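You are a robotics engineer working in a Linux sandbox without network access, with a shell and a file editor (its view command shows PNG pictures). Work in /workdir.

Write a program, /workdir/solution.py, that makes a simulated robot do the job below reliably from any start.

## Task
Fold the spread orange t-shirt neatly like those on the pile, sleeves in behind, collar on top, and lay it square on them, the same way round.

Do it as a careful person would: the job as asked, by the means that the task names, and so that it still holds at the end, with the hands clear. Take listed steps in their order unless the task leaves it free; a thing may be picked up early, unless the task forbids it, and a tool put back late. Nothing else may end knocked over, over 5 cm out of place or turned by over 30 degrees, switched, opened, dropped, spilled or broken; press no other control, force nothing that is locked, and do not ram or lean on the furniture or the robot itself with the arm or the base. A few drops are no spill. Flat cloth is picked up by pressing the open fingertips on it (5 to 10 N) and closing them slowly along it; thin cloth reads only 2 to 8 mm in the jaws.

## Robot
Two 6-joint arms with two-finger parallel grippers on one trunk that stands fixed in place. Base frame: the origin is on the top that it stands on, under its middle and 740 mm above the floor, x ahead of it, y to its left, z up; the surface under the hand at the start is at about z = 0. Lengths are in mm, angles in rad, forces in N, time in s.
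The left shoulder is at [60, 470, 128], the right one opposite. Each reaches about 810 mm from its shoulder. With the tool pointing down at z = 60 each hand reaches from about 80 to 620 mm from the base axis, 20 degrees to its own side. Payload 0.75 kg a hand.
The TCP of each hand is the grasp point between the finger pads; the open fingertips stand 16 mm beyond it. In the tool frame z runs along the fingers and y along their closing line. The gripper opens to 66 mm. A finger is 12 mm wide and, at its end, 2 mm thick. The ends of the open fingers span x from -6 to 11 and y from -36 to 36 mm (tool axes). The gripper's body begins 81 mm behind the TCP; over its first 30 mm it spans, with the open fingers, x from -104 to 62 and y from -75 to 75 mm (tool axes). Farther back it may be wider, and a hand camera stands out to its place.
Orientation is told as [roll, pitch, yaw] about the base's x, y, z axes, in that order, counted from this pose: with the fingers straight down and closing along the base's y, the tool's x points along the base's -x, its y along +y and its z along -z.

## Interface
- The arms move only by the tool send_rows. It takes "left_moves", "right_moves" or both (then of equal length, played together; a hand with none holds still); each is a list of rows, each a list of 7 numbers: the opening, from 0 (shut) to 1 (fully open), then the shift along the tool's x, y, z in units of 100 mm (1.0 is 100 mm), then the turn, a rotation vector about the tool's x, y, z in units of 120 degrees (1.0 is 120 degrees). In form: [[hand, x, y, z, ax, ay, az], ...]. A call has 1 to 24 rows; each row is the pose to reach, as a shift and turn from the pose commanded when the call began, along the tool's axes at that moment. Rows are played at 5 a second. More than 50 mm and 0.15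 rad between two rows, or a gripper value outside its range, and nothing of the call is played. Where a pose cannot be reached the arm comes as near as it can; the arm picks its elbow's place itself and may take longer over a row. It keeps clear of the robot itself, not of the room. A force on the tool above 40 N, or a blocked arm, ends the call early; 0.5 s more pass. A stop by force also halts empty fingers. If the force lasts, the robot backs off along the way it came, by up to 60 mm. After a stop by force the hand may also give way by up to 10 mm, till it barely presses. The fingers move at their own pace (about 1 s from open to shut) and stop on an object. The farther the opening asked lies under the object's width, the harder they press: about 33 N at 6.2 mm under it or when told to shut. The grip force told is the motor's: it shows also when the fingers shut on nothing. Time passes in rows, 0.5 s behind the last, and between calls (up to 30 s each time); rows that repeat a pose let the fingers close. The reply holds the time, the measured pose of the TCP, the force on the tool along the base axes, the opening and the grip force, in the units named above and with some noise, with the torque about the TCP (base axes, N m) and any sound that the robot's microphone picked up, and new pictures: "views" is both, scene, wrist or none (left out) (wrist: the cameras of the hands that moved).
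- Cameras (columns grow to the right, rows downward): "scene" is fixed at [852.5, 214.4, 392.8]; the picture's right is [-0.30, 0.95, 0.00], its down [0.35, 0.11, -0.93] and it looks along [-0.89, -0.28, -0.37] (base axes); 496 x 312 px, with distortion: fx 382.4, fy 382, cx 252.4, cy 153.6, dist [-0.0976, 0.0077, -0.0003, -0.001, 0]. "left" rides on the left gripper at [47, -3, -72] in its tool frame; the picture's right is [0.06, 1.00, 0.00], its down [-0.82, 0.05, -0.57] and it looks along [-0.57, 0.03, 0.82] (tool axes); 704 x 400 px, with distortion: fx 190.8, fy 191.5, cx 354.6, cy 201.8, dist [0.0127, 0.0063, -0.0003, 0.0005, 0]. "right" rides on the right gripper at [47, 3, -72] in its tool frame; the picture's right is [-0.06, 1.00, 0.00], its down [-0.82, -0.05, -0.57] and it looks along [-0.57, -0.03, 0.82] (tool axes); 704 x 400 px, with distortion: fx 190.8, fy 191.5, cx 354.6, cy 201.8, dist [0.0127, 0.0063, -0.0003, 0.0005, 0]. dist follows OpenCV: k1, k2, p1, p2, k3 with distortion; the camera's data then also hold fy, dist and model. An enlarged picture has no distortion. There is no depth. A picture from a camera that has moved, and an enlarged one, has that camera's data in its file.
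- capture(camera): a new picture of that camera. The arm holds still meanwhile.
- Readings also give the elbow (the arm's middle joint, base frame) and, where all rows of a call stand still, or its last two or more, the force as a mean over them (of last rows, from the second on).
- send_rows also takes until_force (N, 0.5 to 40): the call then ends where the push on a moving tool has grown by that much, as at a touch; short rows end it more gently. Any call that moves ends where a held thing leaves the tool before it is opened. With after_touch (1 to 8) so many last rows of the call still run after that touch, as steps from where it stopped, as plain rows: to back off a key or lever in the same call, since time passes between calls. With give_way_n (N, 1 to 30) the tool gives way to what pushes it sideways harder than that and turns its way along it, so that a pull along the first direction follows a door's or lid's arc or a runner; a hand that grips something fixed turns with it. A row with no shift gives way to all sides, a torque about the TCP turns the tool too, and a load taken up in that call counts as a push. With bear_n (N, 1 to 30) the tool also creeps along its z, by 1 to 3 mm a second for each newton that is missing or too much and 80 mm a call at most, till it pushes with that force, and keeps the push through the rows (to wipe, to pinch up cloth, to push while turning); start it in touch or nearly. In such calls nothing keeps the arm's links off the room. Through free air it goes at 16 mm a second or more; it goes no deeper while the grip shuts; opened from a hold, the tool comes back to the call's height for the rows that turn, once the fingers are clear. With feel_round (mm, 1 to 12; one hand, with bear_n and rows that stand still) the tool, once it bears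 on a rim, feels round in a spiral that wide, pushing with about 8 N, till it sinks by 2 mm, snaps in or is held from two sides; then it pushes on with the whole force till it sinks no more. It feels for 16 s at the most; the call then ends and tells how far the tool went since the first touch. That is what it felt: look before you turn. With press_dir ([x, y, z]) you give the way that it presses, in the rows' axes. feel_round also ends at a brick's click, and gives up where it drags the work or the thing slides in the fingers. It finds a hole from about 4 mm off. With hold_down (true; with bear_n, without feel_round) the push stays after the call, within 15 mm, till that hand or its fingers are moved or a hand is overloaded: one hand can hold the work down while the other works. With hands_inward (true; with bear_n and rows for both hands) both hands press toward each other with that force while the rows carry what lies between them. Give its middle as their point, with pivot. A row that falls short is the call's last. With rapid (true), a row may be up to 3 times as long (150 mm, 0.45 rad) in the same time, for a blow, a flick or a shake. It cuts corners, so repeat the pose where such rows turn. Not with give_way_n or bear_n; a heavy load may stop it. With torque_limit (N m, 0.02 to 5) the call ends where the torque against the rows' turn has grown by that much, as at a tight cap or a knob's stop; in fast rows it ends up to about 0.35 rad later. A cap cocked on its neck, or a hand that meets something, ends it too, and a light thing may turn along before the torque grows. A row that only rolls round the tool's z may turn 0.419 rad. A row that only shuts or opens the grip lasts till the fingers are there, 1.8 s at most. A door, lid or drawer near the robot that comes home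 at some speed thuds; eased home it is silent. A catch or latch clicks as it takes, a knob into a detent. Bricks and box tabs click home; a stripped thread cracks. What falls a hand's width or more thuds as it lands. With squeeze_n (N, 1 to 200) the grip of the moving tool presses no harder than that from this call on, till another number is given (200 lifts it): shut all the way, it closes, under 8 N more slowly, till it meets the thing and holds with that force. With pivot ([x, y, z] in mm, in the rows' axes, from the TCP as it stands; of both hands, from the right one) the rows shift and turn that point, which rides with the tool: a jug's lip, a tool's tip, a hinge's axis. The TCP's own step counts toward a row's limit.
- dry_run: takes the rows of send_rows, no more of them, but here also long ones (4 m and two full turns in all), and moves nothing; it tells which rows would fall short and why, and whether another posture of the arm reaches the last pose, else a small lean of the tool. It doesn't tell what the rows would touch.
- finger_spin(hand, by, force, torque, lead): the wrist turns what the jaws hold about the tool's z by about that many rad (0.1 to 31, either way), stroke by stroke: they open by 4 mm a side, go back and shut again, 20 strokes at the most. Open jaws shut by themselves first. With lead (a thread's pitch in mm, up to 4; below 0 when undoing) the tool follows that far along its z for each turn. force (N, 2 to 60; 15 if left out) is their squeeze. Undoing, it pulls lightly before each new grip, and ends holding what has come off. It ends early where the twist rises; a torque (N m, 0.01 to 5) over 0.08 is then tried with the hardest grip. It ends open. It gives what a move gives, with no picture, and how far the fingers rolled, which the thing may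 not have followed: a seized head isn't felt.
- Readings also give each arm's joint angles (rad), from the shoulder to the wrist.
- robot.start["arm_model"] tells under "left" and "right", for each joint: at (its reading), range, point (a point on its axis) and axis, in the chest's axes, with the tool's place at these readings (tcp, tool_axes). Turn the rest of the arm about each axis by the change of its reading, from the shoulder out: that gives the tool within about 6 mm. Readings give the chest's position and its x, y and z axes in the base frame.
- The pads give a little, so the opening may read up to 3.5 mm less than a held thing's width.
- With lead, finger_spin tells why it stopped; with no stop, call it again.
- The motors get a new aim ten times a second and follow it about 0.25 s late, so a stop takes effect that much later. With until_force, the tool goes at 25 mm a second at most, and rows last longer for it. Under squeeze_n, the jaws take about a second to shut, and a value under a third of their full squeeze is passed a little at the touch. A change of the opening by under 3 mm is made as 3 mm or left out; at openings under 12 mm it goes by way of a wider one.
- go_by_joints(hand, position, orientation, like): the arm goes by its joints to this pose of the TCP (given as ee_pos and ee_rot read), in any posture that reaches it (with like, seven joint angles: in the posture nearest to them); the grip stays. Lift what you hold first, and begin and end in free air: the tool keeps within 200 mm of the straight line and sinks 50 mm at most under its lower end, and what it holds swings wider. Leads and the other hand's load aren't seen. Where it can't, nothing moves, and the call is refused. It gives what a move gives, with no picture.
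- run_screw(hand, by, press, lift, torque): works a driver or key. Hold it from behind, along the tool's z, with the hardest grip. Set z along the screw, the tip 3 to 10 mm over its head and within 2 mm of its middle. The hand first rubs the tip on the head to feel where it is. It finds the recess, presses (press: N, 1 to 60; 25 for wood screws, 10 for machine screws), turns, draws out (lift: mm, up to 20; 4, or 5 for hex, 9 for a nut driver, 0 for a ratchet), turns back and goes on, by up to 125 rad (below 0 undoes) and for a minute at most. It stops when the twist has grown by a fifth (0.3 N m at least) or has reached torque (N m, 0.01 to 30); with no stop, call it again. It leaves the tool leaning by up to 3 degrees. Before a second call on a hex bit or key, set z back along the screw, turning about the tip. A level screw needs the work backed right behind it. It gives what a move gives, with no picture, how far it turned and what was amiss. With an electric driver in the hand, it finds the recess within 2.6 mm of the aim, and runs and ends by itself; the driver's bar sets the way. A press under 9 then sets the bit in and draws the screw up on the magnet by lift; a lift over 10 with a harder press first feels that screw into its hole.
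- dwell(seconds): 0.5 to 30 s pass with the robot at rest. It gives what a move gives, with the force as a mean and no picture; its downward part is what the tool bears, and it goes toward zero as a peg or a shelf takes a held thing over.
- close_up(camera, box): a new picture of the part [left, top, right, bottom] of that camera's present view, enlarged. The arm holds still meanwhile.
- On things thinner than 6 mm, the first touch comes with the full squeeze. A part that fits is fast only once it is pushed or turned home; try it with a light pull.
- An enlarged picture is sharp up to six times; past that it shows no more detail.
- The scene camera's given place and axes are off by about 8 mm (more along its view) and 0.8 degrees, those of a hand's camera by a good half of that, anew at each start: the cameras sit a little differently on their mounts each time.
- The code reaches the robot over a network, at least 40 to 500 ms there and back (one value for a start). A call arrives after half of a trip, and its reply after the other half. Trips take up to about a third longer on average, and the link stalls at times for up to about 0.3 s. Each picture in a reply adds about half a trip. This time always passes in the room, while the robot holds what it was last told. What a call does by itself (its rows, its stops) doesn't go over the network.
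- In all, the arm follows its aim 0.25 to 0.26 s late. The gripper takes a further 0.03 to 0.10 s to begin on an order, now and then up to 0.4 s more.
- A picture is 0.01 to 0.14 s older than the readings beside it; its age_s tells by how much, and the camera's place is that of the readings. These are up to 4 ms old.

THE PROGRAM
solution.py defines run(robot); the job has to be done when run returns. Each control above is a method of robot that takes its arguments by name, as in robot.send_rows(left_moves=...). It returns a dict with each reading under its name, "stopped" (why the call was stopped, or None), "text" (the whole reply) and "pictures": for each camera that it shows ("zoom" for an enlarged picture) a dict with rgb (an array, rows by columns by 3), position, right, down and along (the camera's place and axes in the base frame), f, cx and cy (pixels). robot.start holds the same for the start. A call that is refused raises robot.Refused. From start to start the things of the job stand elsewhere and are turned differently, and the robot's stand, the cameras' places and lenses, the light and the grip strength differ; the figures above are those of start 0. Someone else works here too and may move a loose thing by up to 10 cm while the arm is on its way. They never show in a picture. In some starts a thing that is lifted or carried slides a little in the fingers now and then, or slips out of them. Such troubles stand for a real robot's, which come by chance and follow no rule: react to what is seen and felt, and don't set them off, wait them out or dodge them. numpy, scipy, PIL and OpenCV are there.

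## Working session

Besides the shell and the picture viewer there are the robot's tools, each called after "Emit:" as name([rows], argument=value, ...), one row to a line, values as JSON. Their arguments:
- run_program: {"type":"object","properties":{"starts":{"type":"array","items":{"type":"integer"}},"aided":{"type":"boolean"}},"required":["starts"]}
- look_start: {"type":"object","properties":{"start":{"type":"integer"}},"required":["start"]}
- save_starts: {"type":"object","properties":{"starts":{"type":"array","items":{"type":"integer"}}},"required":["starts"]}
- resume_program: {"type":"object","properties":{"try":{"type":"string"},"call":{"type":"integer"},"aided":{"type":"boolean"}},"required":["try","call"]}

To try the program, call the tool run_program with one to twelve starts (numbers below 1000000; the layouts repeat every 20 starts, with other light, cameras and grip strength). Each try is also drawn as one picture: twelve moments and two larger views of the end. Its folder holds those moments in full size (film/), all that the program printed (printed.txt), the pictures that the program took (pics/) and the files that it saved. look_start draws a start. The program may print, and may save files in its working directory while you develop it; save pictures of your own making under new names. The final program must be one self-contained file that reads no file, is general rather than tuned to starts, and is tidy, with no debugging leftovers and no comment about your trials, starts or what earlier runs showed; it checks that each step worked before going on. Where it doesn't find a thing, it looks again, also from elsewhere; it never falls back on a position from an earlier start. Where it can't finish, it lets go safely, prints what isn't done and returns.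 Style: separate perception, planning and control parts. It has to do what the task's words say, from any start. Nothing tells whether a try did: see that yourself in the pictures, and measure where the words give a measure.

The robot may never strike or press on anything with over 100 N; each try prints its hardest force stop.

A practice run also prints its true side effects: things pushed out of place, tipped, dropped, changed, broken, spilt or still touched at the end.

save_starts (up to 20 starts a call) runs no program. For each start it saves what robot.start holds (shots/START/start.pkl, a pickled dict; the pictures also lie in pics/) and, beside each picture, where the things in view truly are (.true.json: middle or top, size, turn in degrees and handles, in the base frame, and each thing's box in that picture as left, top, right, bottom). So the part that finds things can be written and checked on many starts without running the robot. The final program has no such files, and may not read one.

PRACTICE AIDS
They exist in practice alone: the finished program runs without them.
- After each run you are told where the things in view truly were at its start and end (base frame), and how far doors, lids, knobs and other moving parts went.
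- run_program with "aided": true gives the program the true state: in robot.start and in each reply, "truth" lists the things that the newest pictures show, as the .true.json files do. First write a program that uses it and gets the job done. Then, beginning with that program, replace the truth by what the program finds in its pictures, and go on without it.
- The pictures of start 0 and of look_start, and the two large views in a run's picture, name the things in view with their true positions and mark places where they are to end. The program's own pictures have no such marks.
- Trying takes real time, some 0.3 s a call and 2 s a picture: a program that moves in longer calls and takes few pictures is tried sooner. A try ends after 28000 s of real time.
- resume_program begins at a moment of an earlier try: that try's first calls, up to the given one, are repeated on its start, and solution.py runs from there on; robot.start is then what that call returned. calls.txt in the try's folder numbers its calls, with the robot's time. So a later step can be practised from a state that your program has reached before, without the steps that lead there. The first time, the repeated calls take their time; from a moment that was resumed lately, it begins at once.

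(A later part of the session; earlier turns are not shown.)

```bash
cd /workdir && sed -n 760,1053p solution.py; ls runs/053_start324 runs/053_start324/pics runs/053_start324/film
```

```text
            self.command[hand] = self.reading(hand) if cut_short else pose
            if cut_short:
                self.joints[hand] = self.arms[hand].inverse(self.command[hand])
        if cut_short:
            raise CutShort(f"a move was cut short ({self.reply['stopped'] or 'out of reach'})")

    def _track_command(self, hand):
        """Rows count from the robot's own command, which drifts, and sinks when it presses."""
        seen, meant = self.reading(hand), self.arms[hand].forward(self.joints[hand])
        trust = np.array([0.25, 0.25, 1.0 if self.has_pressed[hand] else 0.25])
        tip, axes = self.command[hand]
        self.command[hand] = Pose(tip + trust * (seen.tip - meant.tip),
                                  axes @ turn_by(0.25 * turn_between(meant.axes, seen.axes)))

    def move(self, goals, opening=None, step=38, pictures=False):
        starts = {hand: self.pose(hand) for hand in goals}
        count = max(starts[hand].rows_to(goals[hand], step) for hand in goals)
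        shares = [(k + 1) / count for k in range(count)] + [1] * pictures
        self.follow({hand: [starts[hand].toward(goals[hand], s) for s in shares] for hand in goals},
                    repeat(opening), pictures=pictures)

    def look(self, goals, opening=3.0):
        self.move(goals, opening, pictures=True)
        return [View(self.arms[hand], self.reading(hand), self.reply["pictures"][hand], self.gap(hand) < 10)
                for hand in goals]

    def rise(self, which, by=60.0):
        self.move({hand: self.pose(hand).shifted(by * UP) for hand in which})

    def let_go(self):
        """Open the hands that are low over the table and lift them clear."""
        low = [hand for hand in SIDE if self.pose(hand).tip[2] < 160]
        if low:
            self.follow({hand: [self.pose(hand)] * 4 for hand in low}, repeat(45))
            self.rise(low, 70)


class Job:
    """The steps of the job, each of them checked by a new look."""

    def __init__(self, robot):
        self.hands = Hands(robot)
        self.arms = self.hands.arms
        self.shirt = self.pile = None

    @property
    def pile_hand(self):
        return "left" if self.pile.centre[1] > 0 else "right"

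    def on_cloth(self, pose):
        """The pose raised by the shirt's thickness under a fingertip."""
        return pose.shifted(min(0.3 * self.shirt.shape.height, 5.0) * UP)

    # ---- looking

    def survey(self):
        """Find the spread shirt and use it to calibrate the arms and their cameras."""
        guess = spread_shape(HALF_SHIRT)
        for target in ([350, 60], [330, 150], [330, -60]):
            views = self.hands.look(overview(self.arms, np.array(target, float)))
            frame, score = search(views, guess)
            if score < 0.3:
                continue
            for poses in survey_poses(self.arms, frame.world(guess.middle)):
                views += self.hands.look(poses)
            frame, _ = search(views, guess)
            shape, frame, agreement = calibrate(views, list(self.arms.values()), frame)
            if np.sort(agreement)[1] > 0.6:
                self.shirt = Garment(shape, frame, contour_of(views, shape, frame))
                return
        raise Trouble("the spread shirt was not found")

    def find_pile(self):
        half, _, width, length, _ = self.shirt.shape
        guess = Shape(half, (-1, 1), 0.55 * width, length / 2, 35.0)
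        views = []
        for x, y in ((430, 320), (250, 250), (450, 430)):
            views += self.hands.look({hand: view_pose(self.arms[hand], (x, y * side), 0.0, 450, 0.2)
                                      for hand, side in SIDE.items()})
            frame, score = search(views, guess, other=self.shirt)
            if score > 0.6:
                self.pile = Garment(guess, frame, guess.outline())
                self.pile = measure_either_way(views + self.close_views(self.pile.centre), guess, frame, (20, 5, 1.5))
                return
        raise Trouble("the pile was not found")

    def close_views(self, target):
        return [self.hands.look(poses)[0] for poses in pile_poses(self.arms, self.pile_hand, target)]

    def look_at_pile(self):
        for _ in attempts("the pile was lost from sight"):
            views, before = self.close_views(self.pile.centre), self.pile
            frame, score = search(views, before.shape, before.frame, self.shirt)
            self.pile = measure(views, before.shape, frame, (0, 0, 0))
            if score > 0.6 and np.linalg.norm(self.pile.centre - before.centre) < 25:
                return

    def look_at_shirt(self, *expected):
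        """Measure the shirt anew, as that pair of shape and frame which fits it best."""
        expected = expected or [self.shirt[:2]]
        shape, frame = expected[0]
        for attempt in attempts("the shirt was lost from sight"):
            aim = frame.world(shape.middle)
            if shape.is_packet:
                views = self.close_views(aim + [10 * attempt, 0])
            else:
                views = self.hands.look(overview(self.arms, aim, 0.15 * attempt))
            shape, frame, score = max(((shape, *search(views, shape, frame, self.pile)) for shape, frame in expected),
                                      key=lambda found: found[2])
            if score > 0.3 and np.linalg.norm(frame.world(shape.middle) - aim) < 50:
                seen = measure(views, shape, frame, (15, 15, 0) if shape.folded else (0, 0, 0))
                self.shirt = tell_from_pile(seen, shape, self.pile) if shape.is_packet else seen
                return

    def check_outline(self, failure):
        if self.shirt.misfit() > 45:
            raise Trouble(failure)

    def check_size(self):
        if np.abs(self.shirt.shape.size - self.pile.shape.size).max() > TOLERANCE + SIZE_ERROR:
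            raise Trouble("the folded shirt differs in size from those on the pile")

    def check_on_pile(self):
        if not self.shirt.lies_at(self.pile.centre, self.pile.frame.angle, TOLERANCE, 0.17):
            raise Trouble("the folded shirt does not lie square on the pile")
        self.check_outline("the folded shirt has come open on the pile")

    # ---- handling

    def come_down(self, poses, opening):
        """Set the open fingertips on the shirt, unless something has been moved meanwhile."""
        above = {hand: pose.shifted(HOVER * UP) for hand, pose in poses.items()}
        before = self.shirt, self.pile
        if not still_there(self.hands.look(above, opening), before):
            self.look_at_shirt()
            self.look_at_pile()
            if not all(now.lies_at(was.centre, was.frame.angle, 8, 0.05)
                       for now, was in zip((self.shirt, self.pile), before)):
                return False
            self.hands.move(above, opening)
        self.hands.move({hand: self.on_cloth(pose) for hand, pose in poses.items()}, step=18)
        return True

    def slide(self, slide, centre, angle):
        """Press on the shirt, slide it toward this place and angle, and see where it got to."""
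        paths, frame = plan_slide(self.arms, self.shirt, slide, centre, angle)
        if self.come_down({hand: path[0] for hand, path in paths.items()}, slide.opening):
            with suppress(CutShort):
                self.hands.follow({hand: [self.on_cloth(pose) for pose in path[:1] * 3 + path]
                                   for hand, path in paths.items()}, press=slide.force)
            self.hands.rise(paths)
        self.look_at_shirt((self.shirt.shape, frame), (self.shirt.shape, self.shirt.frame))

    def line_up(self, slide, centre, angle, plan):
        """Slide the shirt until it lies near this place and angle with plan(shirt) in reach; return that."""
        for _ in attempts("the shirt does not slide into place", 5):
            if self.shirt.lies_at(centre, angle, slide.within, slide.within_angle):
                with suppress(OutOfReach):
                    return plan(self.shirt)
            self.slide(slide, centre, angle)
            self.check_outline("the shirt has rucked up")

    def pinch(self, carries, pinch):
        """Press on the cloth and shut the fingers along it; tell whether every hand has it."""
        if not self.come_down({hand: carry.touch for hand, carry in carries.items()}, pinch.opening):
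            return False
        shares = np.r_[np.zeros(5), np.linspace(0, 1, 7), 1]
        self.hands.follow({hand: [self.on_cloth(carry.touch.toward(carry.shut, share)) for share in shares]
                           for hand, carry in carries.items()}, pinch.opening * (1 - shares), press=pinch.force)
        if all(self.hands.gap(hand) > pinch.least_gap for hand in carries):
            return True
        self.hands.let_go()
        return False

    def advance(self, paths, end, enough):
        """Go on along the paths, once more after a stop; tell whether enough hands brought the cloth."""
        for _ in range(2):
            try:
                self.hands.follow({hand: path[self.hands.place_on(paths):end] for hand, path in paths.items()})
                return enough(map(self.hands.holds, paths))
            except CutShort:
                if not enough(map(self.hands.holds, paths)):
                    break
        return False

    def lay_down(self, carries, pinch):
        """Take the pinched cloth to the end of its path and let go; tell whether it got there.

        A corner that slips falls back before the top of the arc and forward after it,
        and the other hand goes the same way.
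        """
        paths = {hand: carry.path for hand, carry in carries.items()}
        lifted, top = 5, 8
        if self.advance(paths, lifted, all) and self.advance(paths, top, all) and self.advance(paths, None, any):
            self.hands.follow({hand: carry.path[-1:] * 5 + carry.leave for hand, carry in carries.items()},
                              repeat(pinch.release))
            return True
        if any(map(self.hands.holds, paths)):
            self.hands.follow({hand: carry.path[self.hands.place_on(paths)::-1] + [carry.touch.shifted(10 * UP)]
                               for hand, carry in carries.items()})
        self.hands.let_go()
        return False

    def carry(self, carries, pinch, outcome):
        """Pick the cloth up, lay it down, and look whether it has taken this shape and frame."""
        if carries and self.pinch(carries, pinch) and self.lay_down(carries, pinch):
            self.look_at_shirt(outcome, self.shirt[:2])
        else:
            self.look_at_shirt(self.shirt[:2], outcome)

    # ---- steps

    def fold_side(self, side):
        width = self.pile.shape.width
        folded = self.shirt.shape.side_in(side, width)
        for _ in attempts("a side does not stay folded in"):
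            carries = self.line_up(SPREAD_SLIDE, across_place(self.shirt, self.pile), ACROSS,
                                   lambda shirt: plan_side_fold(self.arms, shirt, side, width))
            self.carry(carries, SIDE_FOLD.pinch, (folded, self.shirt.frame))
            if side in self.shirt.shape.folded and not side_grips(self.shirt, side, width):
                break
        self.check_outline("a side is folded askew")

    def fold_sides(self):
        for side in (-1, 1):
            self.fold_side(side)

    def fold_in_half(self):
        for _ in attempts("the shirt does not stay folded in half"):
            carries = self.line_up(STRIP_SLIDE, LENGTHWISE_AT, LENGTHWISE,
                                   lambda shirt: plan_half_fold(self.arms, shirt, self.pile))
            strip, frame, _ = self.shirt
            turned = Frame(frame.world((strip.top + strip.length, 0)), frame.angle + np.pi)
            self.carry(carries, HALF_FOLD.pinch, (strip.halved(), turned))
            if self.shirt.shape.is_packet:
                break
        self.check_outline("the halves lie askew")
        self.check_size()

    def bring_alongside(self, pinch):
        for _ in attempts("the pile does not stay in its place"):
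            pile = self.pile
            self.line_up(PACKET_SLIDES[self.pile_hand], alongside(self.shirt, pile), pile.frame.angle,
                         lambda shirt: plan_draw(self.arms, self.pile_hand, shirt, self.pile, pinch))
            self.look_at_pile()
            if self.pile.lies_at(pile.centre, pile.frame.angle, 15, 0.1):
                break
        self.check_size()

    def lay_on_pile(self):
        self.look_at_pile()
        packet = self.shirt.shape
        stacked = packet._replace(height=packet.height + self.pile.shape.height)
        tries = attempts("the folded shirt does not get onto the pile", 5)
        while (short := (self.shirt.centre - self.pile.centre) @ open_side(self.pile)) > TOLERANCE:
            # A shallow pinch leaves the packet smoothest, a deeper one is surer to take all layers.
            pinch = PACKET_PINCH._replace(opening=min(PACKET_PINCH.opening + 7 * next(tries), FULL_OPENING))
            if short > 0.75 * packet.width:
                self.shirt = self.shirt._replace(shape=packet)
                self.bring_alongside(pinch)
            carries = plan_draw(self.arms, self.pile_hand, self.shirt, self.pile, pinch)
            self.carry(carries, pinch, (stacked, self.pile.frame))
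        self.check_on_pile()

    def pat_flat(self):
        hand = self.pile_hand
        for pose in plan_pats(self.arms, hand, self.pile):
            self.hands.move({hand: pose.shifted(HOVER * UP)}, opening=45)
            with suppress(CutShort):
                self.hands.move({hand: pose}, step=18)
            self.hands.rise([hand])
        self.look_at_shirt()
        self.check_on_pile()


STEPS = [(Job.survey, "finding the shirt"),
         (Job.find_pile, "finding the pile"),
         (Job.fold_sides, "folding the sides and sleeves in"),
         (Job.fold_in_half, "folding the collar half on top"),
         (Job.lay_on_pile, "laying it square on the pile"),
         (Job.pat_flat, "patting it flat")]


def run(robot):
    job = Job(robot)
    for done, (step, _) in enumerate(STEPS):
        try:
            step(job)
        except (Trouble, robot.Refused) as trouble:
            with suppress(Trouble, robot.Refused):
                job.hands.let_go()
            print(f"Stopped: {trouble}. Not done: {', '.join(name for _, name in STEPS[done:])}.")
            return
    print("The shirt lies folded on the pile.")
runs/053_start324:
calls.txt
film
film.png
pics
printed.txt
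solution.py

runs/053_start324/film:
00_0s.png
01_22s.png
02_47s.png
03_67s.png
04_89s.png
05_108s.png
06_138s.png
07_164s.png
08_198s.png
09_238s.png
10_288s.png
11_321s.png

runs/053_start324/pics:
000_left.json
000_left.png
000_right.json
000_right.png
000_scene.json
000_scene.png
001_left.json
001_left.png
001_right.json
001_right.png
002_left.json
002_left.png
002_right.json
002_right.png
004_left.json
004_left.png
004_right.json
004_right.png
005_left.json
005_left.png
005_right.json
005_right.png
007_left.json
007_left.png
007_right.json
007_right.png
008_left.json
008_left.png
008_right.json
008_right.png
010_left.json
010_left.png
010_right.json
010_right.png
011_left.json
011_left.png
011_right.json
011_right.png
013_left.json
013_left.png
013_right.json
013_right.png
014_right.json
014_right.png
016_left.json
016_left.png
016_right.json
016_right.png
017_left.json
017_left.png
017_right.json
017_right.png
019_left.json
019_left.png
019_right.json
019_right.png
020_right.json
020_right.png
028_left.json
028_left.png
028_right.json
028_right.png
030_left.json
030_left.png
030_right.json
030_right.png
031_left.json
031_left.png
031_right.json
031_right.png
033_left.json
033_left.png
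033_right.json
033_right.png
034_right.json
034_right.png
046_left.json
046_left.png
046_right.json
046_right.png
047_left.json
047_left.png
047_right.json
047_right.png
057_left.json
057_left.png
057_right.json
057_right.png
058_left.json
058_left.png
058_right.json
058_right.png
060_left.json
060_left.png
060_right.json
060_right.png
061_left.json
061_left.png
061_right.json
061_right.png
063_right.json
063_right.png
071_left.json
071_left.png
071_right.json
071_right.png
072_left.json
072_left.png
072_right.json
072_right.png
081_left.json
081_left.png
081_right.json
081_right.png
082_right.json
082_right.png
084_left.json
084_left.png
084_right.json
084_right.png
085_right.json
085_right.png
086_right.json
086_right.png
091_left.json
091_left.png
091_right.json
091_right.png
092_right.json
092_right.png
094_left.json
094_left.png
094_right.json
094_right.png
095_right.json
095_right.png
096_right.json
096_right.png
098_left.json
098_left.png
098_right.json
098_right.png
099_right.json
099_right.png
100_left.json
100_left.png
100_right.json
100_right.png
101_right.json
101_right.png
111_left.json
111_left.png
111_right.json
111_right.png
112_right.json
112_right.png
133_left.json
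133_left.png
133_right.json
133_right.png
134_right.json
134_right.png
```

View /workdir/runs/053_start324/film.png

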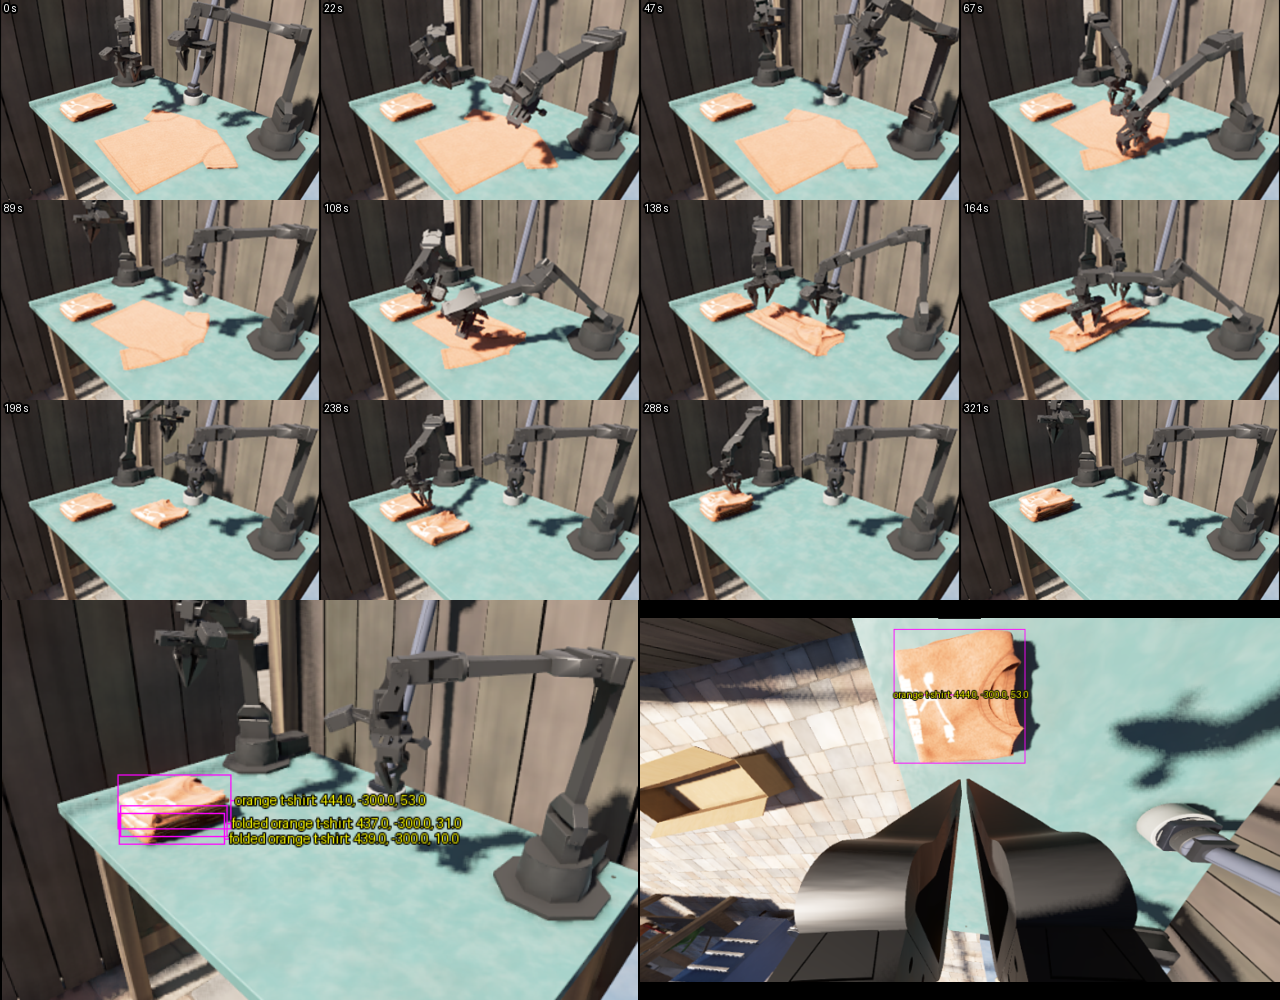

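Emit:
run_program(starts=[401,402,403,405,408,409,410,411,504,506,500,515])

```text
start 401: the program ran to its end; ended at 247 s after 94 calls; force stops 0; side effects: none; picture: runs/054_start401/film.png
truly, at the start (base frame, mm): orange t-shirt middle [364.0, 116.0, 2.0], its own corners (two of the hem, then the upper outer ends) [[574.0, 309.0, 2.0], [613.0, -22.0, 2.0], [280.0, -147.0, 3.0], [220.0, 354.0, 3.0]], the middle of its top edge [163.0, 93.0, 2.0], 100% lying open; folded orange t-shirt middle [437.0, -297.0, 31.0], turned 91.0 degrees; folded orange t-shirt middle [439.0, -300.0, 10.0], turned 89.0 degrees
truly, at the end (base frame, mm): orange t-shirt middle [446.0, -302.0, 53.0], its own corners (two of the hem, then the upper outer ends) [[342.0, -332.0, 58.0], [337.0, -260.0, 52.0], [426.0, -347.0, 61.0], [467.0, -330.0, 46.0]], the middle of its top edge [348.0, -304.0, 59.0], 27% lying open; folded orange t-shirt middle [437.0, -298.0, 31.0], turned 91.0 degrees; folded orange t-shirt middle [439.0, -300.0, 10.0], turned 89.0 degrees
The shirt lies folded on the pile.

start 402: the program ran to its end; ended at 239 s after 85 calls; force stops 0; side effects: none; picture: runs/054_start402/film.png
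truly, at the start (base frame, mm): orange t-shirt middle [356.0, 129.0, 2.0], its own corners (two of the hem, then the upper outer ends) [[594.0, 286.0, 2.0], [580.0, -47.0, 2.0], [231.0, -118.0, 3.0], [252.0, 386.0, 3.0]], the middle of its top edge [153.0, 138.0, 2.0], 100% lying open; folded orange t-shirt middle [437.0, -297.0, 31.0], turned 91.0 degrees; folded orange t-shirt middle [439.0, -300.0, 10.0], turned 89.0 degrees
truly, at the end (base frame, mm): orange t-shirt middle [446.0, -298.0, 53.0], its own corners (two of the hem, then the upper outer ends) [[347.0, -344.0, 43.0], [340.0, -263.0, 51.0], [425.0, -326.0, 51.0], [460.0, -295.0, 46.0]], the middle of its top edge [343.0, -306.0, 55.0], 27% lying open; folded orange t-shirt middle [437.0, -297.0, 31.0], turned 91.0 degrees; folded orange t-shirt middle [439.0, -300.0, 10.0], turned 89.0 degrees
The shirt lies folded on the pile.

start 403: the program ran to its end; ended at 213 s after 85 calls; force stops 0; side effects: none; picture: runs/054_start403/film.png
truly, at the start (base frame, mm): orange t-shirt middle [341.0, 117.0, 2.0], its own corners (two of the hem, then the upper outer ends) [[577.0, 278.0, 2.0], [568.0, -55.0, 2.0], [219.0, -132.0, 3.0], [233.0, 372.0, 3.0]], the middle of its top edge [138.0, 122.0, 2.0], 100% lying open; folded orange t-shirt middle [437.0, -297.0, 31.0], turned 91.0 degrees; folded orange t-shirt middle [439.0, -300.0, 10.0], turned 89.0 degrees
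truly, at the end (base frame, mm): orange t-shirt middle [451.0, -299.0, 53.0], its own corners (two of the hem, then the upper outer ends) [[353.0, -338.0, 57.0], [348.0, -258.0, 52.0], [428.0, -331.0, 52.0], [451.0, -276.0, 46.0]], the middle of its top edge [350.0, -302.0, 49.0], 26% lying open; folded orange t-shirt middle [437.0, -298.0, 31.0], turned 91.0 degrees; folded orange t-shirt middle [439.0, -300.0, 10.0], turned 89.0 degrees
The shirt lies folded on the pile.

start 405: the program ran to its end; ended at 222 s after 86 calls; force stops 0; side effects: none; picture: runs/054_start405/film.png
truly, at the start (base frame, mm): orange t-shirt middle [352.0, 139.0, 2.0], its own corners (two of the hem, then the upper outer ends) [[577.0, 314.0, 2.0], [590.0, -18.0, 2.0], [247.0, -118.0, 3.0], [227.0, 386.0, 3.0]], the middle of its top edge [149.0, 131.0, 2.0], 100% lying open; folded orange t-shirt middle [437.0, -297.0, 31.0], turned 91.0 degrees; folded orange t-shirt middle [439.0, -300.0, 10.0], turned 89.0 degrees
truly, at the end (base frame, mm): orange t-shirt middle [447.0, -299.0, 53.0], its own corners (two of the hem, then the upper outer ends) [[340.0, -337.0, 52.0], [338.0, -256.0, 52.0], [440.0, -334.0, 55.0], [423.0, -250.0, 51.0]], the middle of its top edge [345.0, -299.0, 58.0], 27% lying open; folded orange t-shirt middle [437.0, -297.0, 31.0], turned 91.0 degrees; folded orange t-shirt middle [439.0, -300.0, 10.0], turned 89.0 degrees
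The shirt lies folded on the pile.

start 408: the program ran to its end; ended at 230 s after 86 calls; force stops 0; side effects: none; picture: runs/054_start408/film.png
truly, at the start (base frame, mm): orange t-shirt middle [385.0, 120.0, 2.0], its own corners (two of the hem, then the upper outer ends) [[611.0, 294.0, 2.0], [622.0, -39.0, 2.0], [278.0, -136.0, 3.0], [262.0, 368.0, 3.0]], the middle of its top edge [182.0, 113.0, 2.0], 100% lying open; folded orange t-shirt middle [437.0, -297.0, 31.0], turned 91.0 degrees; folded orange t-shirt middle [439.0, -300.0, 10.0], turned 89.0 degrees
truly, at the end (base frame, mm): orange t-shirt middle [453.0, -297.0, 53.0], its own corners (two of the hem, then the upper outer ends) [[364.0, -321.0, 43.0], [332.0, -257.0, 60.0], [443.0, -323.0, 51.0], [445.0, -272.0, 50.0]], the middle of its top edge [356.0, -310.0, 54.0], 27% lying open; folded orange t-shirt middle [437.0, -298.0, 31.0], turned 91.0 degrees; folded orange t-shirt middle [439.0, -300.0, 10.0], turned 89.0 degrees
The shirt lies folded on the pile.

start 409: the program ran to its end; ended at 235 s after 86 calls; force stops 0; side effects: none; picture: runs/054_start409/film.png
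truly, at the start (base frame, mm): orange t-shirt middle [331.0, 111.0, 2.0], its own corners (two of the hem, then the upper outer ends) [[539.0, 306.0, 2.0], [582.0, -24.0, 2.0], [250.0, -154.0, 3.0], [185.0, 347.0, 3.0]], the middle of its top edge [130.0, 85.0, 2.0], 100% lying open; folded orange t-shirt middle [437.0, -297.0, 31.0], turned 91.0 degrees; folded orange t-shirt middle [439.0, -300.0, 10.0], turned 89.0 degrees
truly, at the end (base frame, mm): orange t-shirt middle [448.0, -292.0, 53.0], its own corners (two of the hem, then the upper outer ends) [[342.0, -332.0, 47.0], [344.0, -263.0, 59.0], [433.0, -335.0, 54.0], [445.0, -273.0, 46.0]], the middle of its top edge [348.0, -303.0, 56.0], 27% lying open; folded orange t-shirt middle [437.0, -300.0, 31.0], turned 91.0 degrees; folded orange t-shirt middle [439.0, -301.0, 10.0], turned 89.0 degrees
The shirt lies folded on the pile.

start 410: the program ran to its end; ended at 159 s after 54 calls; force stops 0; side effects: none; picture: runs/054_start410/film.png
truly, at the start (base frame, mm): orange t-shirt middle [332.0, 112.0, 2.0], its own corners (two of the hem, then the upper outer ends) [[581.0, 251.0, 2.0], [543.0, -80.0, 2.0], [189.0, -126.0, 3.0], [246.0, 375.0, 3.0]], the middle of its top edge [130.0, 135.0, 2.0], 100% lying open; folded orange t-shirt middle [437.0, -297.0, 31.0], turned 91.0 degrees; folded orange t-shirt middle [439.0, -300.0, 10.0], turned 89.0 degrees
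truly, at the end (base frame, mm): orange t-shirt middle [441.0, -49.0, 12.0], its own corners (two of the hem, then the upper outer ends) [[334.0, -76.0, 13.0], [335.0, -21.0, 13.0], [427.0, -78.0, 13.0], [417.0, 3.0, 9.0]], the middle of its top edge [338.0, -55.0, 7.0], 26% lying open; folded orange t-shirt middle [437.0, -297.0, 31.0], turned 91.0 degrees; folded orange t-shirt middle [439.0, -300.0, 10.0], turned 89.0 degrees
Stopped: the shirt has rucked up. Not done: laying it square on the pile, patting it flat.

start 411: the program ran to its end; ended at 229 s after 86 calls; force stops 0; side effects: none; picture: runs/054_start411/film.png
truly, at the start (base frame, mm): orange t-shirt middle [345.0, 103.0, 2.0], its own corners (two of the hem, then the upper outer ends) [[572.0, 276.0, 2.0], [581.0, -57.0, 2.0], [237.0, -153.0, 3.0], [223.0, 352.0, 3.0]], the middle of its top edge [142.0, 97.0, 2.0], 100% lying open; folded orange t-shirt middle [437.0, -297.0, 31.0], turned 91.0 degrees; folded orange t-shirt middle [439.0, -300.0, 10.0], turned 89.0 degrees
truly, at the end (base frame, mm): orange t-shirt middle [447.0, -296.0, 53.0], its own corners (two of the hem, then the upper outer ends) [[346.0, -337.0, 43.0], [338.0, -252.0, 51.0], [427.0, -330.0, 59.0], [461.0, -275.0, 47.0]], the middle of its top edge [346.0, -302.0, 51.0], 27% lying open; folded orange t-shirt middle [437.0, -297.0, 31.0], turned 91.0 degrees; folded orange t-shirt middle [439.0, -300.0, 10.0], turned 89.0 degrees
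The shirt lies folded on the pile.

start 504: the program ran to its end; ended at 215 s after 85 calls; force stops 0; side effects: none; picture: runs/054_start504/film.png
truly, at the start (base frame, mm): orange t-shirt middle [351.0, 167.0, 2.0], its own corners (two of the hem, then the upper outer ends) [[605.0, 296.0, 2.0], [554.0, -33.0, 2.0], [198.0, -65.0, 3.0], [277.0, 434.0, 3.0]], the middle of its top edge [151.0, 198.0, 2.0], 100% lying open; folded orange t-shirt middle [437.0, -297.0, 31.0], turned 91.0 degrees; folded orange t-shirt middle [439.0, -300.0, 10.0], turned 89.0 degrees
truly, at the end (base frame, mm): orange t-shirt middle [451.0, -297.0, 53.0], its own corners (two of the hem, then the upper outer ends) [[347.0, -344.0, 46.0], [331.0, -263.0, 59.0], [437.0, -322.0, 50.0], [450.0, -271.0, 46.0]], the middle of its top edge [358.0, -305.0, 61.0], 27% lying open; folded orange t-shirt middle [437.0, -297.0, 31.0], turned 91.0 degrees; folded orange t-shirt middle [439.0, -300.0, 10.0], turned 89.0 degrees
The shirt lies folded on the pile.

start 506: the program ran to its end; ended at 209 s after 86 calls; force stops 1, the hardest at 40 N; side effects: none; picture: runs/054_start506/film.png
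truly, at the start (base frame, mm): orange t-shirt middle [390.0, 55.0, 2.0], its own corners (two of the hem, then the upper outer ends) [[623.0, 219.0, 2.0], [619.0, -114.0, 2.0], [272.0, -196.0, 3.0], [278.0, 309.0, 3.0]], the middle of its top edge [187.0, 58.0, 2.0], 100% lying open; folded orange t-shirt middle [437.0, -347.0, 31.0], turned 91.0 degrees; folded orange t-shirt middle [439.0, -350.0, 10.0], turned 89.0 degrees
truly, at the end (base frame, mm): orange t-shirt middle [449.0, -348.0, 53.0], its own corners (two of the hem, then the upper outer ends) [[341.0, -394.0, 58.0], [330.0, -317.0, 53.0], [441.0, -369.0, 55.0], [460.0, -358.0, 46.0]], the middle of its top edge [355.0, -355.0, 55.0], 27% lying open; folded orange t-shirt middle [437.0, -347.0, 31.0], turned 91.0 degrees
The shirt lies folded on the pile.

start 500: the program ran to its end; ended at 228 s after 89 calls; force stops 0; side effects: none; picture: runs/054_start500/film.png
truly, at the start (base frame, mm): orange t-shirt middle [374.0, 69.0, 2.0], its own corners (two of the hem, then the upper outer ends) [[608.0, 232.0, 2.0], [603.0, -101.0, 2.0], [255.0, -181.0, 3.0], [263.0, 323.0, 3.0]], the middle of its top edge [171.0, 72.0, 2.0], 100% lying open; folded orange t-shirt middle [437.0, -347.0, 31.0], turned 91.0 degrees; folded orange t-shirt middle [439.0, -350.0, 10.0], turned 89.0 degrees
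truly, at the end (base frame, mm): orange t-shirt middle [449.0, -346.0, 52.0], its own corners (two of the hem, then the upper outer ends) [[348.0, -392.0, 49.0], [337.0, -302.0, 52.0], [437.0, -366.0, 50.0], [447.0, -319.0, 46.0]], the middle of its top edge [347.0, -346.0, 57.0], 28% lying open; folded orange t-shirt middle [437.0, -350.0, 31.0], turned 91.0 degrees; folded orange t-shirt middle [439.0, -350.0, 10.0], turned 89.0 degrees
The shirt lies folded on the pile.

start 515: the program ran to its end; ended at 229 s after 90 calls; force stops 0; side effects: none; picture: runs/054_start515/film.png
truly, at the start (base frame, mm): orange t-shirt middle [353.0, 155.0, 2.0], its own corners (two of the hem, then the upper outer ends) [[564.0, 347.0, 2.0], [602.0, 17.0, 2.0], [268.0, -109.0, 3.0], [210.0, 393.0, 3.0]], the middle of its top edge [151.0, 132.0, 2.0], 100% lying open; folded orange t-shirt middle [437.0, -297.0, 31.0], turned 91.0 degrees; folded orange t-shirt middle [439.0, -300.0, 10.0], turned 89.0 degrees
truly, at the end (base frame, mm): orange t-shirt middle [449.0, -299.0, 52.0], its own corners (two of the hem, then the upper outer ends) [[344.0, -332.0, 53.0], [336.0, -256.0, 52.0], [437.0, -319.0, 50.0], [451.0, -271.0, 46.0]], the middle of its top edge [350.0, -302.0, 58.0], 27% lying open; folded orange t-shirt middle [437.0, -299.0, 31.0], turned 91.0 degrees; folded orange t-shirt middle [439.0, -300.0, 10.0], turned 89.0 degrees
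The shirt lies folded on the pile.
```

View /workdir/runs/054_start410/film.png

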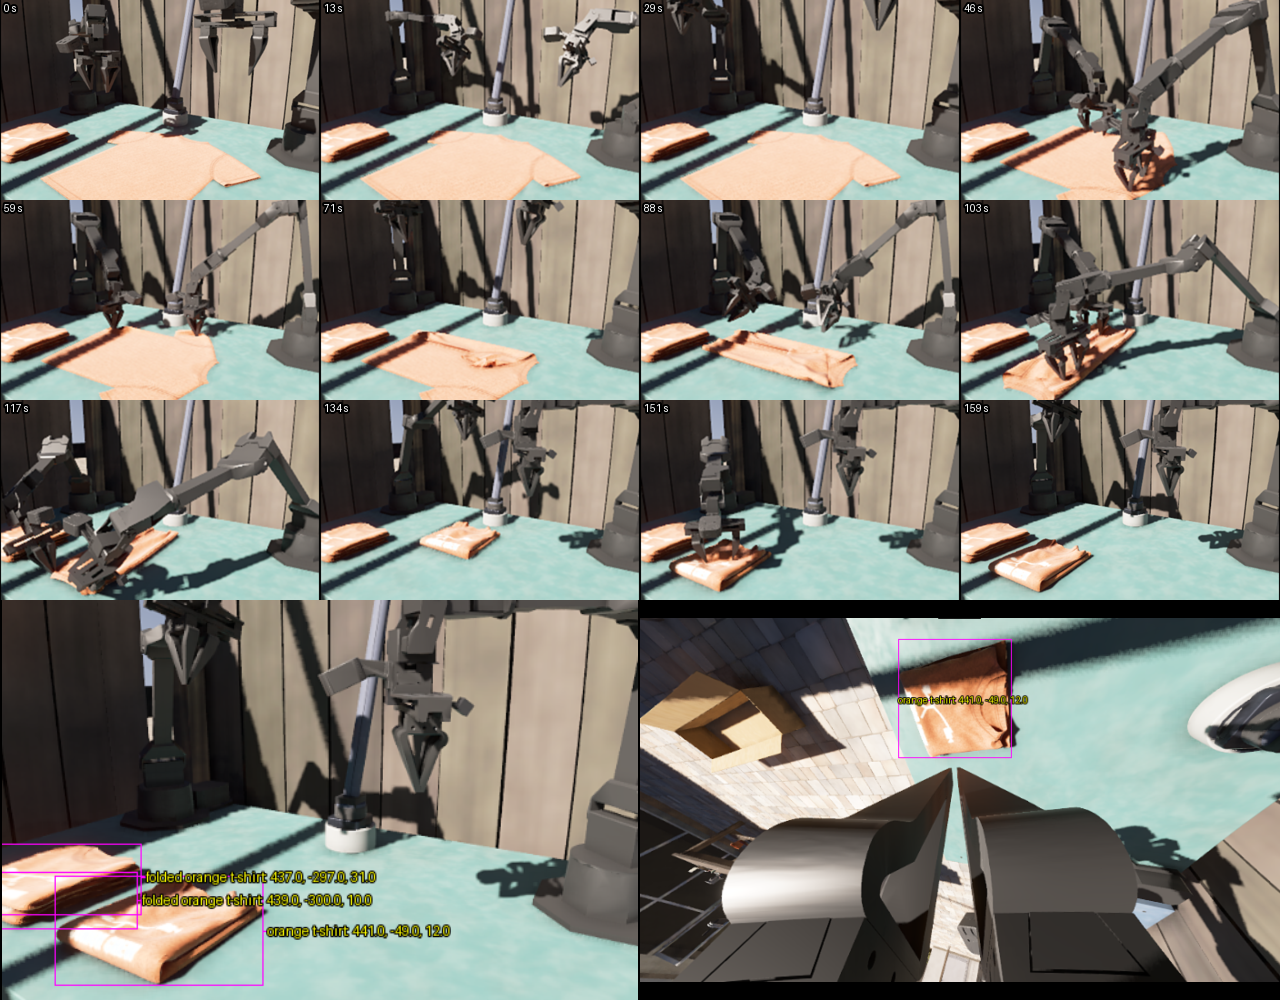

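```bash
cd /workdir && ls runs/054_start410/pics/*.png | tail -14; cat runs/054_start506/calls.txt | tr '\n' ';' ; echo; ls dev
```

```text
runs/054_start410/pics/052_left.png
runs/054_start410/pics/052_right.png
runs/054_start410/pics/054_left.png
runs/054_start410/pics/054_right.png
runs/054_start410/pics/063_left.png
runs/054_start410/pics/063_right.png
runs/054_start410/pics/064_right.png
runs/054_start410/pics/066_left.png
runs/054_start410/pics/066_right.png
runs/054_start410/pics/067_right.png
runs/054_start410/pics/069_right.png
runs/054_start410/pics/074_left.png
runs/054_start410/pics/074_right.png
runs/054_start410/pics/075_right.png
1 3.6 s send_rows;2 5.8 s send_rows;3 8.4 s send_rows;4 12.1 s send_rows;5 14.8 s send_rows;6 17.5 s send_rows;7 19.4 s send_rows;8 25.4 s send_rows;9 28.2 s send_rows;10 31.9 s send_rows;11 35.1 s send_rows;12 36.6 s send_rows;13 42.0 s send_rows;14 43.0 s send_rows;15 46.5 s send_rows;16 49.5 s send_rows;17 51.0 s send_rows;18 54.2 s send_rows;19 55.8 s send_rows;20 57.2 s send_rows;21 59.3 s send_rows;22 62.7 s send_rows;23 65.3 s send_rows;24 68.4 s send_rows;25 69.9 s send_rows;26 73.1 s send_rows;27 74.7 s send_rows;28 76.0 s send_rows;29 78.3 s send_rows;30 81.3 s send_rows;31 83.9 s send_rows;32 87.8 s send_rows;33 89.3 s send_rows;34 94.7 s send_rows;35 95.5 s send_rows;36 96.5 s send_rows;37 100.0 s send_rows;38 103.4 s send_rows;39 104.9 s send_rows;40 108.1 s send_rows;41 109.8 s send_rows;42 111.1 s send_rows;43 112.7 s send_rows;44 114.4 s send_rows;45 117.6 s send_rows;46 121.8 s send_rows;47 125.5 s send_rows;48 129.2 s send_rows;49 132.9 s send_rows;50 136.3 s send_rows;51 137.7 s send_rows;52 141.2 s send_rows;53 142.2 s send_rows;54 144.8 s send_rows;55 148.5 s send_rows;56 152.1 s send_rows;57 155.8 s send_rows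;58 159.5 s send_rows;59 160.9 s send_rows;60 164.1 s send_rows;61 165.7 s send_rows;62 167.0 s send_rows;63 171.0 s send_rows;64 173.5 s send_rows;65 176.1 s send_rows;66 179.8 s send_rows;67 183.2 s send_rows;68 184.6 s send_rows;69 185.5 s send_rows;70 186.5 s send_rows;71 187.9 s send_rows;72 188.8 s send_rows;73 189.8 s send_rows;74 191.2 s send_rows;75 192.2 s send_rows;76 193.7 s send_rows;77 195.1 s send_rows;78 196.1 s send_rows;79 197.0 s send_rows;80 198.4 s send_rows;81 199.4 s send_rows;82 200.3 s send_rows;83 201.7 s send_rows;84 202.7 s send_rows;85 205.3 s send_rows;86 209.0 s send_rows;
bias.py
build.sh
cal.py
cal2.py
cal3.py
crop.py
e10.py
e11.py
e12.py
e2.py
e3.py
e4.py
e5.py
e6.py
e7.py
e8.py
e9.py
fem.py
fin.py
half.py
hook.py
last.py
lib0.py
m.py
main.py
main_021.py
main_025.py
main_031.py
main_032.py
main_033.py
main_038.py
main_039.py
main_044.py
main_053.py
mk.py
mock.py
mont.py
off.py
plantest.py
res.py
scenes_a.png
scenes_b.png
show.sh
show2.sh
skew.py
sum.py
t.py
t1.py
t10.py
t11.py
t2.py
t3.py
t5.py
t6.py
t7.py
t8.py
t9.py
top.py
v.png
v2.png
x1.py
x2.py
x3.py
x4.py
```

```bash
cd /workdir && cat dev/mock.py | head -80; echo ------; cat dev/build.sh; echo -----; cat dev/hook.py | head -120; echo ----; cat dev/e12.py; echo ---; cat dev/e11.py
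```

```text
import sys,json,pickle,numpy as np; sys.path.insert(0,'/workdir')
import solution as S
class M:
    def __init__(s,i):
        s.start=pickle.load(open(f'/workdir/shots/{i}/start.pkl','rb')); s.start['truth']=json.load(open(f'/workdir/shots/{i}/pics/000_scene.true.json'))['things']; s.s=dict(s.start); s.s.pop('truth')
        if len(sys.argv)>2:
            l=[l for l in open(sys.argv[2]) if 'TRUTH' in l][int(sys.argv[3])]; s.start['truth'][0]=dict(eval(l.split('TRUTH')[1].split('}')[0]+'}'),name='orange t-shirt')
    def send_rows(s,**k):
        s.s=dict(s.s)
        for h in S.HANDS:
            if h+'_moves' in k:
                rows=np.array([[0]*7]+k[h+'_moves'])
                for a,b in zip(rows,rows[1:]):
                    assert np.linalg.norm(a[1:4]-b[1:4])<=0.5,'step'
                    assert np.linalg.norm(S.logr(S.rotv(a[4:]*2.0944).T@S.rotv(b[4:]*2.0944)))<=0.15,'turn'
                r=rows[-1]; R=S.rpy(s.s[h+'_ee_rot']); p=np.array(s.s[h+'_ee_pos'])+R@r[1:4]*100; R=R@S.rotv(r[4:]*np.radians(120))
                s.s[h+'_ee_pos']=list(p); s.s[h+'_ee_rot']=list(S.Rot.from_matrix(R@S.DOWN).as_euler('xyz')); n=len(rows)
        s.s['t']+=0.5+0.2*n
        return s.s
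    def close_up(s,**k): return s.s
    capture=close_up
S.run(M(int(sys.argv[1])))
------
(cat dev/main.py dev/hook.py; echo "CFG=dict($1)") > solution.py; python3 -c "import ast;ast.parse(open('solution.py').read())"
-----


# ---------------------------------------------------------------- development hook
import pickle, time, traceback
_LAY = [[608.0, 232.0], [574.0, 309.0], [594.0, 286.0], [577.0, 278.0], [605.0, 296.0], [577.0, 314.0], [623.0, 219.0], [542.0, 348.0], [611.0, 294.0], [539.0, 306.0], [581.0, 251.0], [572.0, 276.0], [605.0, 271.0], [551.0, 292.0], [615.0, 300.0], [564.0, 347.0], [584.0, 272.0], [609.0, 259.0], [609.0, 306.0], [578.0, 331.0]]
_STEPS = ["survey", "find_pile", "turn_across", "fold_near_side", "fold_far_side", "turn_lengthwise", "fold_in_half", "bring_along", "lay_on_pile", "pat_flat"]
Job.fold_near_side = lambda s: s.fold_side(-1); Job.fold_far_side = lambda s: s.fold_side(1); _NOW = [None]
Job.turn_across = lambda s: s.line_up(SPREAD_SLIDE, across_place(s.shirt, s.pile), ACROSS, id)
Job.turn_lengthwise = lambda s: s.line_up(STRIP_SLIDE, LENGTHWISE_AT, LENGTHWISE, id)
Job.bring_along = lambda s: None
_LOG = []; _TR = {}; _DUMP = []; _SC = {}
def _p(*a): _LOG.append(' '.join(str(np.round(x, 1).tolist()) if isinstance(x, (np.ndarray, float, np.floating)) else str(x) for x in a))
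def _note(r):
    for t in r.get('truth') or []:
        if t['name'] == 'orange t-shirt': _TR['shirt'] = t
        elif 'folded' in t['name'] and t['centre'][2] > 20: _TR['pile'] = t
def _desc(g): return f"c {np.round(g.centre,1)} neck {np.round(g.frame.origin,1)} a {np.degrees(wrap(g.frame.angle)):.1f} WLH {np.round(g.shape[2:],1)} misfit {g.misfit():.1f} ext {np.round(g.contour.min(0))} {np.round(g.contour.max(0))}"
def _truth():
    t = _TR.get('shirt', {})
    _p('   TRUTH', {k: np.round(v).astype(int).tolist() for k, v in t.items() if k in ('corners', 'own_corners', 'neck', 'top_z')}, 'pile', _TR.get('pile', {}).get('centre'), _TR.get('pile', {}).get('yaw'))
def _wrapm(cls, name, after):
    f = getattr(cls, name)
    def g(self, *a, **k):
        try: return f(self, *a, **k)
        finally: after(self, *a, **k)
    setattr(cls, name, g)
def _sent(H, rows, o):
    r = H.reply; _note(r)
    for h in rows[0]:
        m = H.arms[h].forward(H.joints[h]); s = H.reading(h)
        _p(f"  {r['t']:.1f}", h[0], len(rows), 'P' if 'bear_n' in o else '-', H.pose(h).tip, 'err', s.tip - m.tip, 'F', r[h + '_force'], 'gap', r[h + '_finger_gap'], r['stopped'] or '')
    for l in r['text'].split('\n'):
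        if not l.startswith(('t:', 'left_', 'right_', 'chest', 'left joints', 'right joints', 'truth')): _p('   >>', l[:300])
    if CFG.get('film') and min(H.pose(h).tip[2] for h in rows[0]) < 150:
        _zoom(H.robot, np.mean([H.pose(h).tip[:2] for h in rows[0]], 0) + CFG.get('off', 0), CFG['film'])
        t = _TR['shirt']; c = np.array(t['centre']); _p('   REL neck', np.array(t['neck']) - c, 'hem', np.array(t['own_corners'])[:2] - c, 'c', c, t['top_z'])
        if CFG.get('wrist'): H.robot.capture(camera=CFG['wrist'])
_DROP = {}; _CNT = [None]
_send0 = Hands._send
def _send1(H, rows, o):
    if 'bear_n' in o: _CNT[0] = 0 if list(rows[-1].values())[0][1] < 1 else None
    elif _CNT[0] is not None:
        _CNT[0] += 1
        if _DROP.get('step') == _NOW[0] and _DROP['call'] == _CNT[0]:
            k = _DROP['row']; r = rows[k]
            rows = rows[:k] + [{h: (p, 30 if h[0] in _DROP['hands'] else g) for h, (p, g) in r.items()}] * 5 + [r] * 3
            _p('DROP', _DROP, len(rows)); _DROP.clear(); _send0(H, rows, o)
            for h in r: H.command[h] = H.reading(h); H.joints[h] = H.arms[h].inverse(H.command[h])
            raise CutShort('slip')
    return _send0(H, rows, o)
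Hands._send = _send1
_MOVE = {}; _line0 = Job.line_up
def _line1(job, *a):
    if _MOVE.get('step') == _NOW[0] and not _MOVE.get('late'):
        for k in _MOVE['what']:
            g = getattr(job, k); setattr(job, k, g._replace(frame=Frame(g.frame.origin + _MOVE['by'], g.frame.angle)))
        if 'pile' in _MOVE['what']: a = (a[0], a[1] + _MOVE['by'], *a[2:])
        _p('MOVE', _MOVE); _MOVE.clear()
    return _line0(job, *a)
Job.line_up = _line1
def _late(job, *a):
    if _MOVE.get('late'):
        for k in _MOVE['what']:
            g = getattr(job, k); setattr(job, k, g._replace(frame=Frame(g.frame.origin + _MOVE['by'], g.frame.angle)))
        _p('MOVE', _MOVE); _MOVE.clear()
_wrapm(Job, 'bring_alongside', _late)
_wrapm(Hands, '_send', _sent)
def _wrapf(name, show):
    f = globals()[name]
    def g(*a, **k):
        t = time.process_time(); r = f(*a, **k); _p(name, show(r), 'cpu', time.process_time() - t); return r
    globals()[name] = g
_wrapf('search', lambda r: f"{np.round(r[0].origin)} {r[0].angle:.2f} score {r[1]:.2f}")
_wrapf('measure', _desc)
_wrapf('still_there', str)
_wrapf('calibrate', lambda r: f"{np.round(r[0].half).astype(int).tolist()} {np.round(r[1].origin,1)} {np.degrees(r[1].angle):.1f} agree {np.round(r[2],2).tolist()}")
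def _zoom(robot, c, r=200):
    p = _SC; R = np.array([p['right'], p['down'], p['along']]); q = (np.array([[c[0] + x, c[1] + y, z] for x in (-r, r) for y in (-r, r) for z in (0, 70)]) - p['position']) @ R.T
    uv = q[:, :2] / q[:, 2:] * p['f'] + [p['cx'], p['cy']]; a = np.clip(uv.min(0), 0, [470, 290]); b = np.clip(uv.max(0), a + 20, [495, 311])
    _note(robot.close_up(camera='scene', box=[int(a[0]), int(a[1]), int(b[0]), int(b[1])]))
def _gauge(job):
    H = job.hands; arm = job.arms['right']; c = job.pile.centre; out = {}
    v = View(arm, H.reading('right'), H.reply['pictures']['right'], True); M = turn_by(arm.errors[9:]) @ v.mount.axes
    for name, right, down, off, tilt in (('near', (0, 1, 0), (1, 0, 0), (-110, 0), 0.), ('far', (0, 1, 0), (1, 0, 0), (65, 0), 0.), ('left', (-1, 0, 0), (0, 1, 0), (0, 95), .1), ('right', (-1, 0, 0), (0, 1, 0), (0, -95), .1)):
        A = turn_by(.0175 * UP) @ np.array([right, down, (0, 0, -1)], float).T @ turn_by([-.65, 0, 0]); T = A @ M.T
        pose = Pose(at_height(c + off, 280) - T @ (v.mount.tip + arm.errors[6:9]), T)
        if not arm.reaches(pose): _p('gauge unreachable', name, arm.inverse(pose)); continue
        H.move({'right': pose}, 3); r = H.robot.close_up(camera='right', box=[160, 10, 550, 390]); pic = r['pictures']['zoom']
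        place, axes = View(arm, H.reading('right'), pic, True).camera()
        for t in r['truth']:
            k = 'shirt' if t['name'] == 'orange t-shirt' else 'pile' if t['centre'][2] > 20 else None
            if not k: continue
            row = t['box'][1 if name in ('near', 'right') else 3]; ray = axes @ [0, (row - pic['cy']) / pic['f'], 1]
            P = place + ray * (50 - place[2]) / ray[2]; out[name, k] = Frame(_TR['pile']['centre'][:2], .0175).local(P[:2])[0 if name in ('near', 'far') else 1]
    _p('GAUGE', *[f"{n} {out.get((n, 'shirt'), 0):.0f}/{out.get((n, 'pile'), 0):.0f}" for n in ('near', 'far', 'right', 'left')], f"L {out['far', 'shirt'] - out['near', 'shirt']:.0f} W {out['left', 'shirt'] - out['right', 'shirt']:.0f}")
def _state(job): return dict(err={h: a.errors.tolist() for h, a in job.arms.items()}, **{k: g and (g.shape.half.tolist(), *g.shape[1:2], *map(float, g.shape[2:]), g.frame.origin.tolist(), float(g.frame.angle)) for k, g in (('shirt', job.shirt), ('pile', job.pile))})
def run(robot):
    try:
        if 'STATE' in CFG: robot.start.setdefault('arm_model', CFG['AM'])
        _note(robot.start)
        _SC.update(robot.start.get('pictures', {}).get('scene') or robot.capture(camera='scene')['pictures']['scene'])
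        if 'STATE' not in CFG: pickle.dump({**{k: v for k, v in robot.start.items() if k != 'pictures'}, 'pictures': {c: {k: v for k, v in p.items() if k != 'rgb'} for c, p in robot.start['pictures'].items()}}, open('start.pkl', 'wb'))
        job = Job(robot)
        if 'STATE' in CFG:
            s = CFG['STATE']
            for h in SIDE: job.arms[h].errors = np.array(s['err'][h])
            for k in ('shirt', 'pile'):
                sh = Shape(np.array(s[k][0]), *s[k][1:5]); setattr(job, k, Garment(sh, Frame(*s[k][5:]), sh.outline()))
            job.look_at_shirt()
        if 'VAR' in CFG:
            CFG['SET'] = min(CFG['VAR'], key=lambda v: np.linalg.norm(v[0] - _SC['position']))[1]
        for name, kw in CFG.get('SET', {}).items():
            _p('SET', name, kw); o = globals()[name]
            globals()[name] = {**o, **kw} if isinstance(o, dict) else o._replace(**kw) if hasattr(o, '_replace') else kw
        if 'pre' in CFG: CFG['pre'](job)
        for step in _STEPS[CFG.get('first', 0):CFG.get('last')]:
            _p('==', step); _NOW[0] = step; getattr(job, step)()
            if CFG.get('zoom', 1) and step not in _STEPS[:3]: _zoom(robot, job.shirt.centre, 200 if job.shirt.shape.length > 300 else 125)
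            _truth(); _DUMP.append((step, job.hands.reply['t'], _state(job), dict(_TR)))
        if CFG.get('gauge'): _gauge(job)
----
def run(robot):
    A=Arms(robot); D=[]
    L=[(330,200,230,1.4,0,0),(180,200,200,1.2,0,0),(500,200,180,1.7,0,0),(330,200,230,1.4,0,0),(330,230,110,1.57,.4,0),(330,200,230,1.4,0,0),
       (300,200,170,1.57,0,.5),(330,200,230,1.4,0,0),(380,200,170,1.57,0,-.5),(330,200,230,1.4,0,0),(260,120,230,0,0,0),(340,150,190,0,-.25,0),(330,280,200,0,0,0),(200,180,120,.6,.1,0),(480,220,120,2.2,0,0),(330,200,230,1.4,0,0)]
    def keep(r):
        for h in HANDS:
            D.append(dict(h=h,pic={k:v for k,v in r['pictures'][h].items()},q=r[h+'_joint angles'],p=r[h+'_ee_pos'],rot=r[h+'_ee_rot'],gap=r[h+'_finger_gap'],F=r[h+'_force'],T=r[h+'_wrist_torque'],truth=dict(A.truth),cmd=A.cmd[h]))
    keep(robot.start)
    for x,y,z,yaw,p,l in L:
        tg={h:(np.array([x,-SG[h]*y+40,z]),pit(tool(SG[h]*yaw,(l,0)),p)) for h in HANDS}
        A.g={h:0.05 for h in HANDS}
        keep(A.move(tg,views='wrist',step=48))
    pickle.dump(dict(D=D,am=robot.start['arm_model'],scene=robot.start['pictures']['scene']),open('cal.pkl','wb'))
---
def run(robot):
    A=Arms(robot); scene(A)
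    Z=lambda: zoom(A,(300,-400,0),(560,-50,170))
    hang(A,Z,**KW)
    A.save()
```

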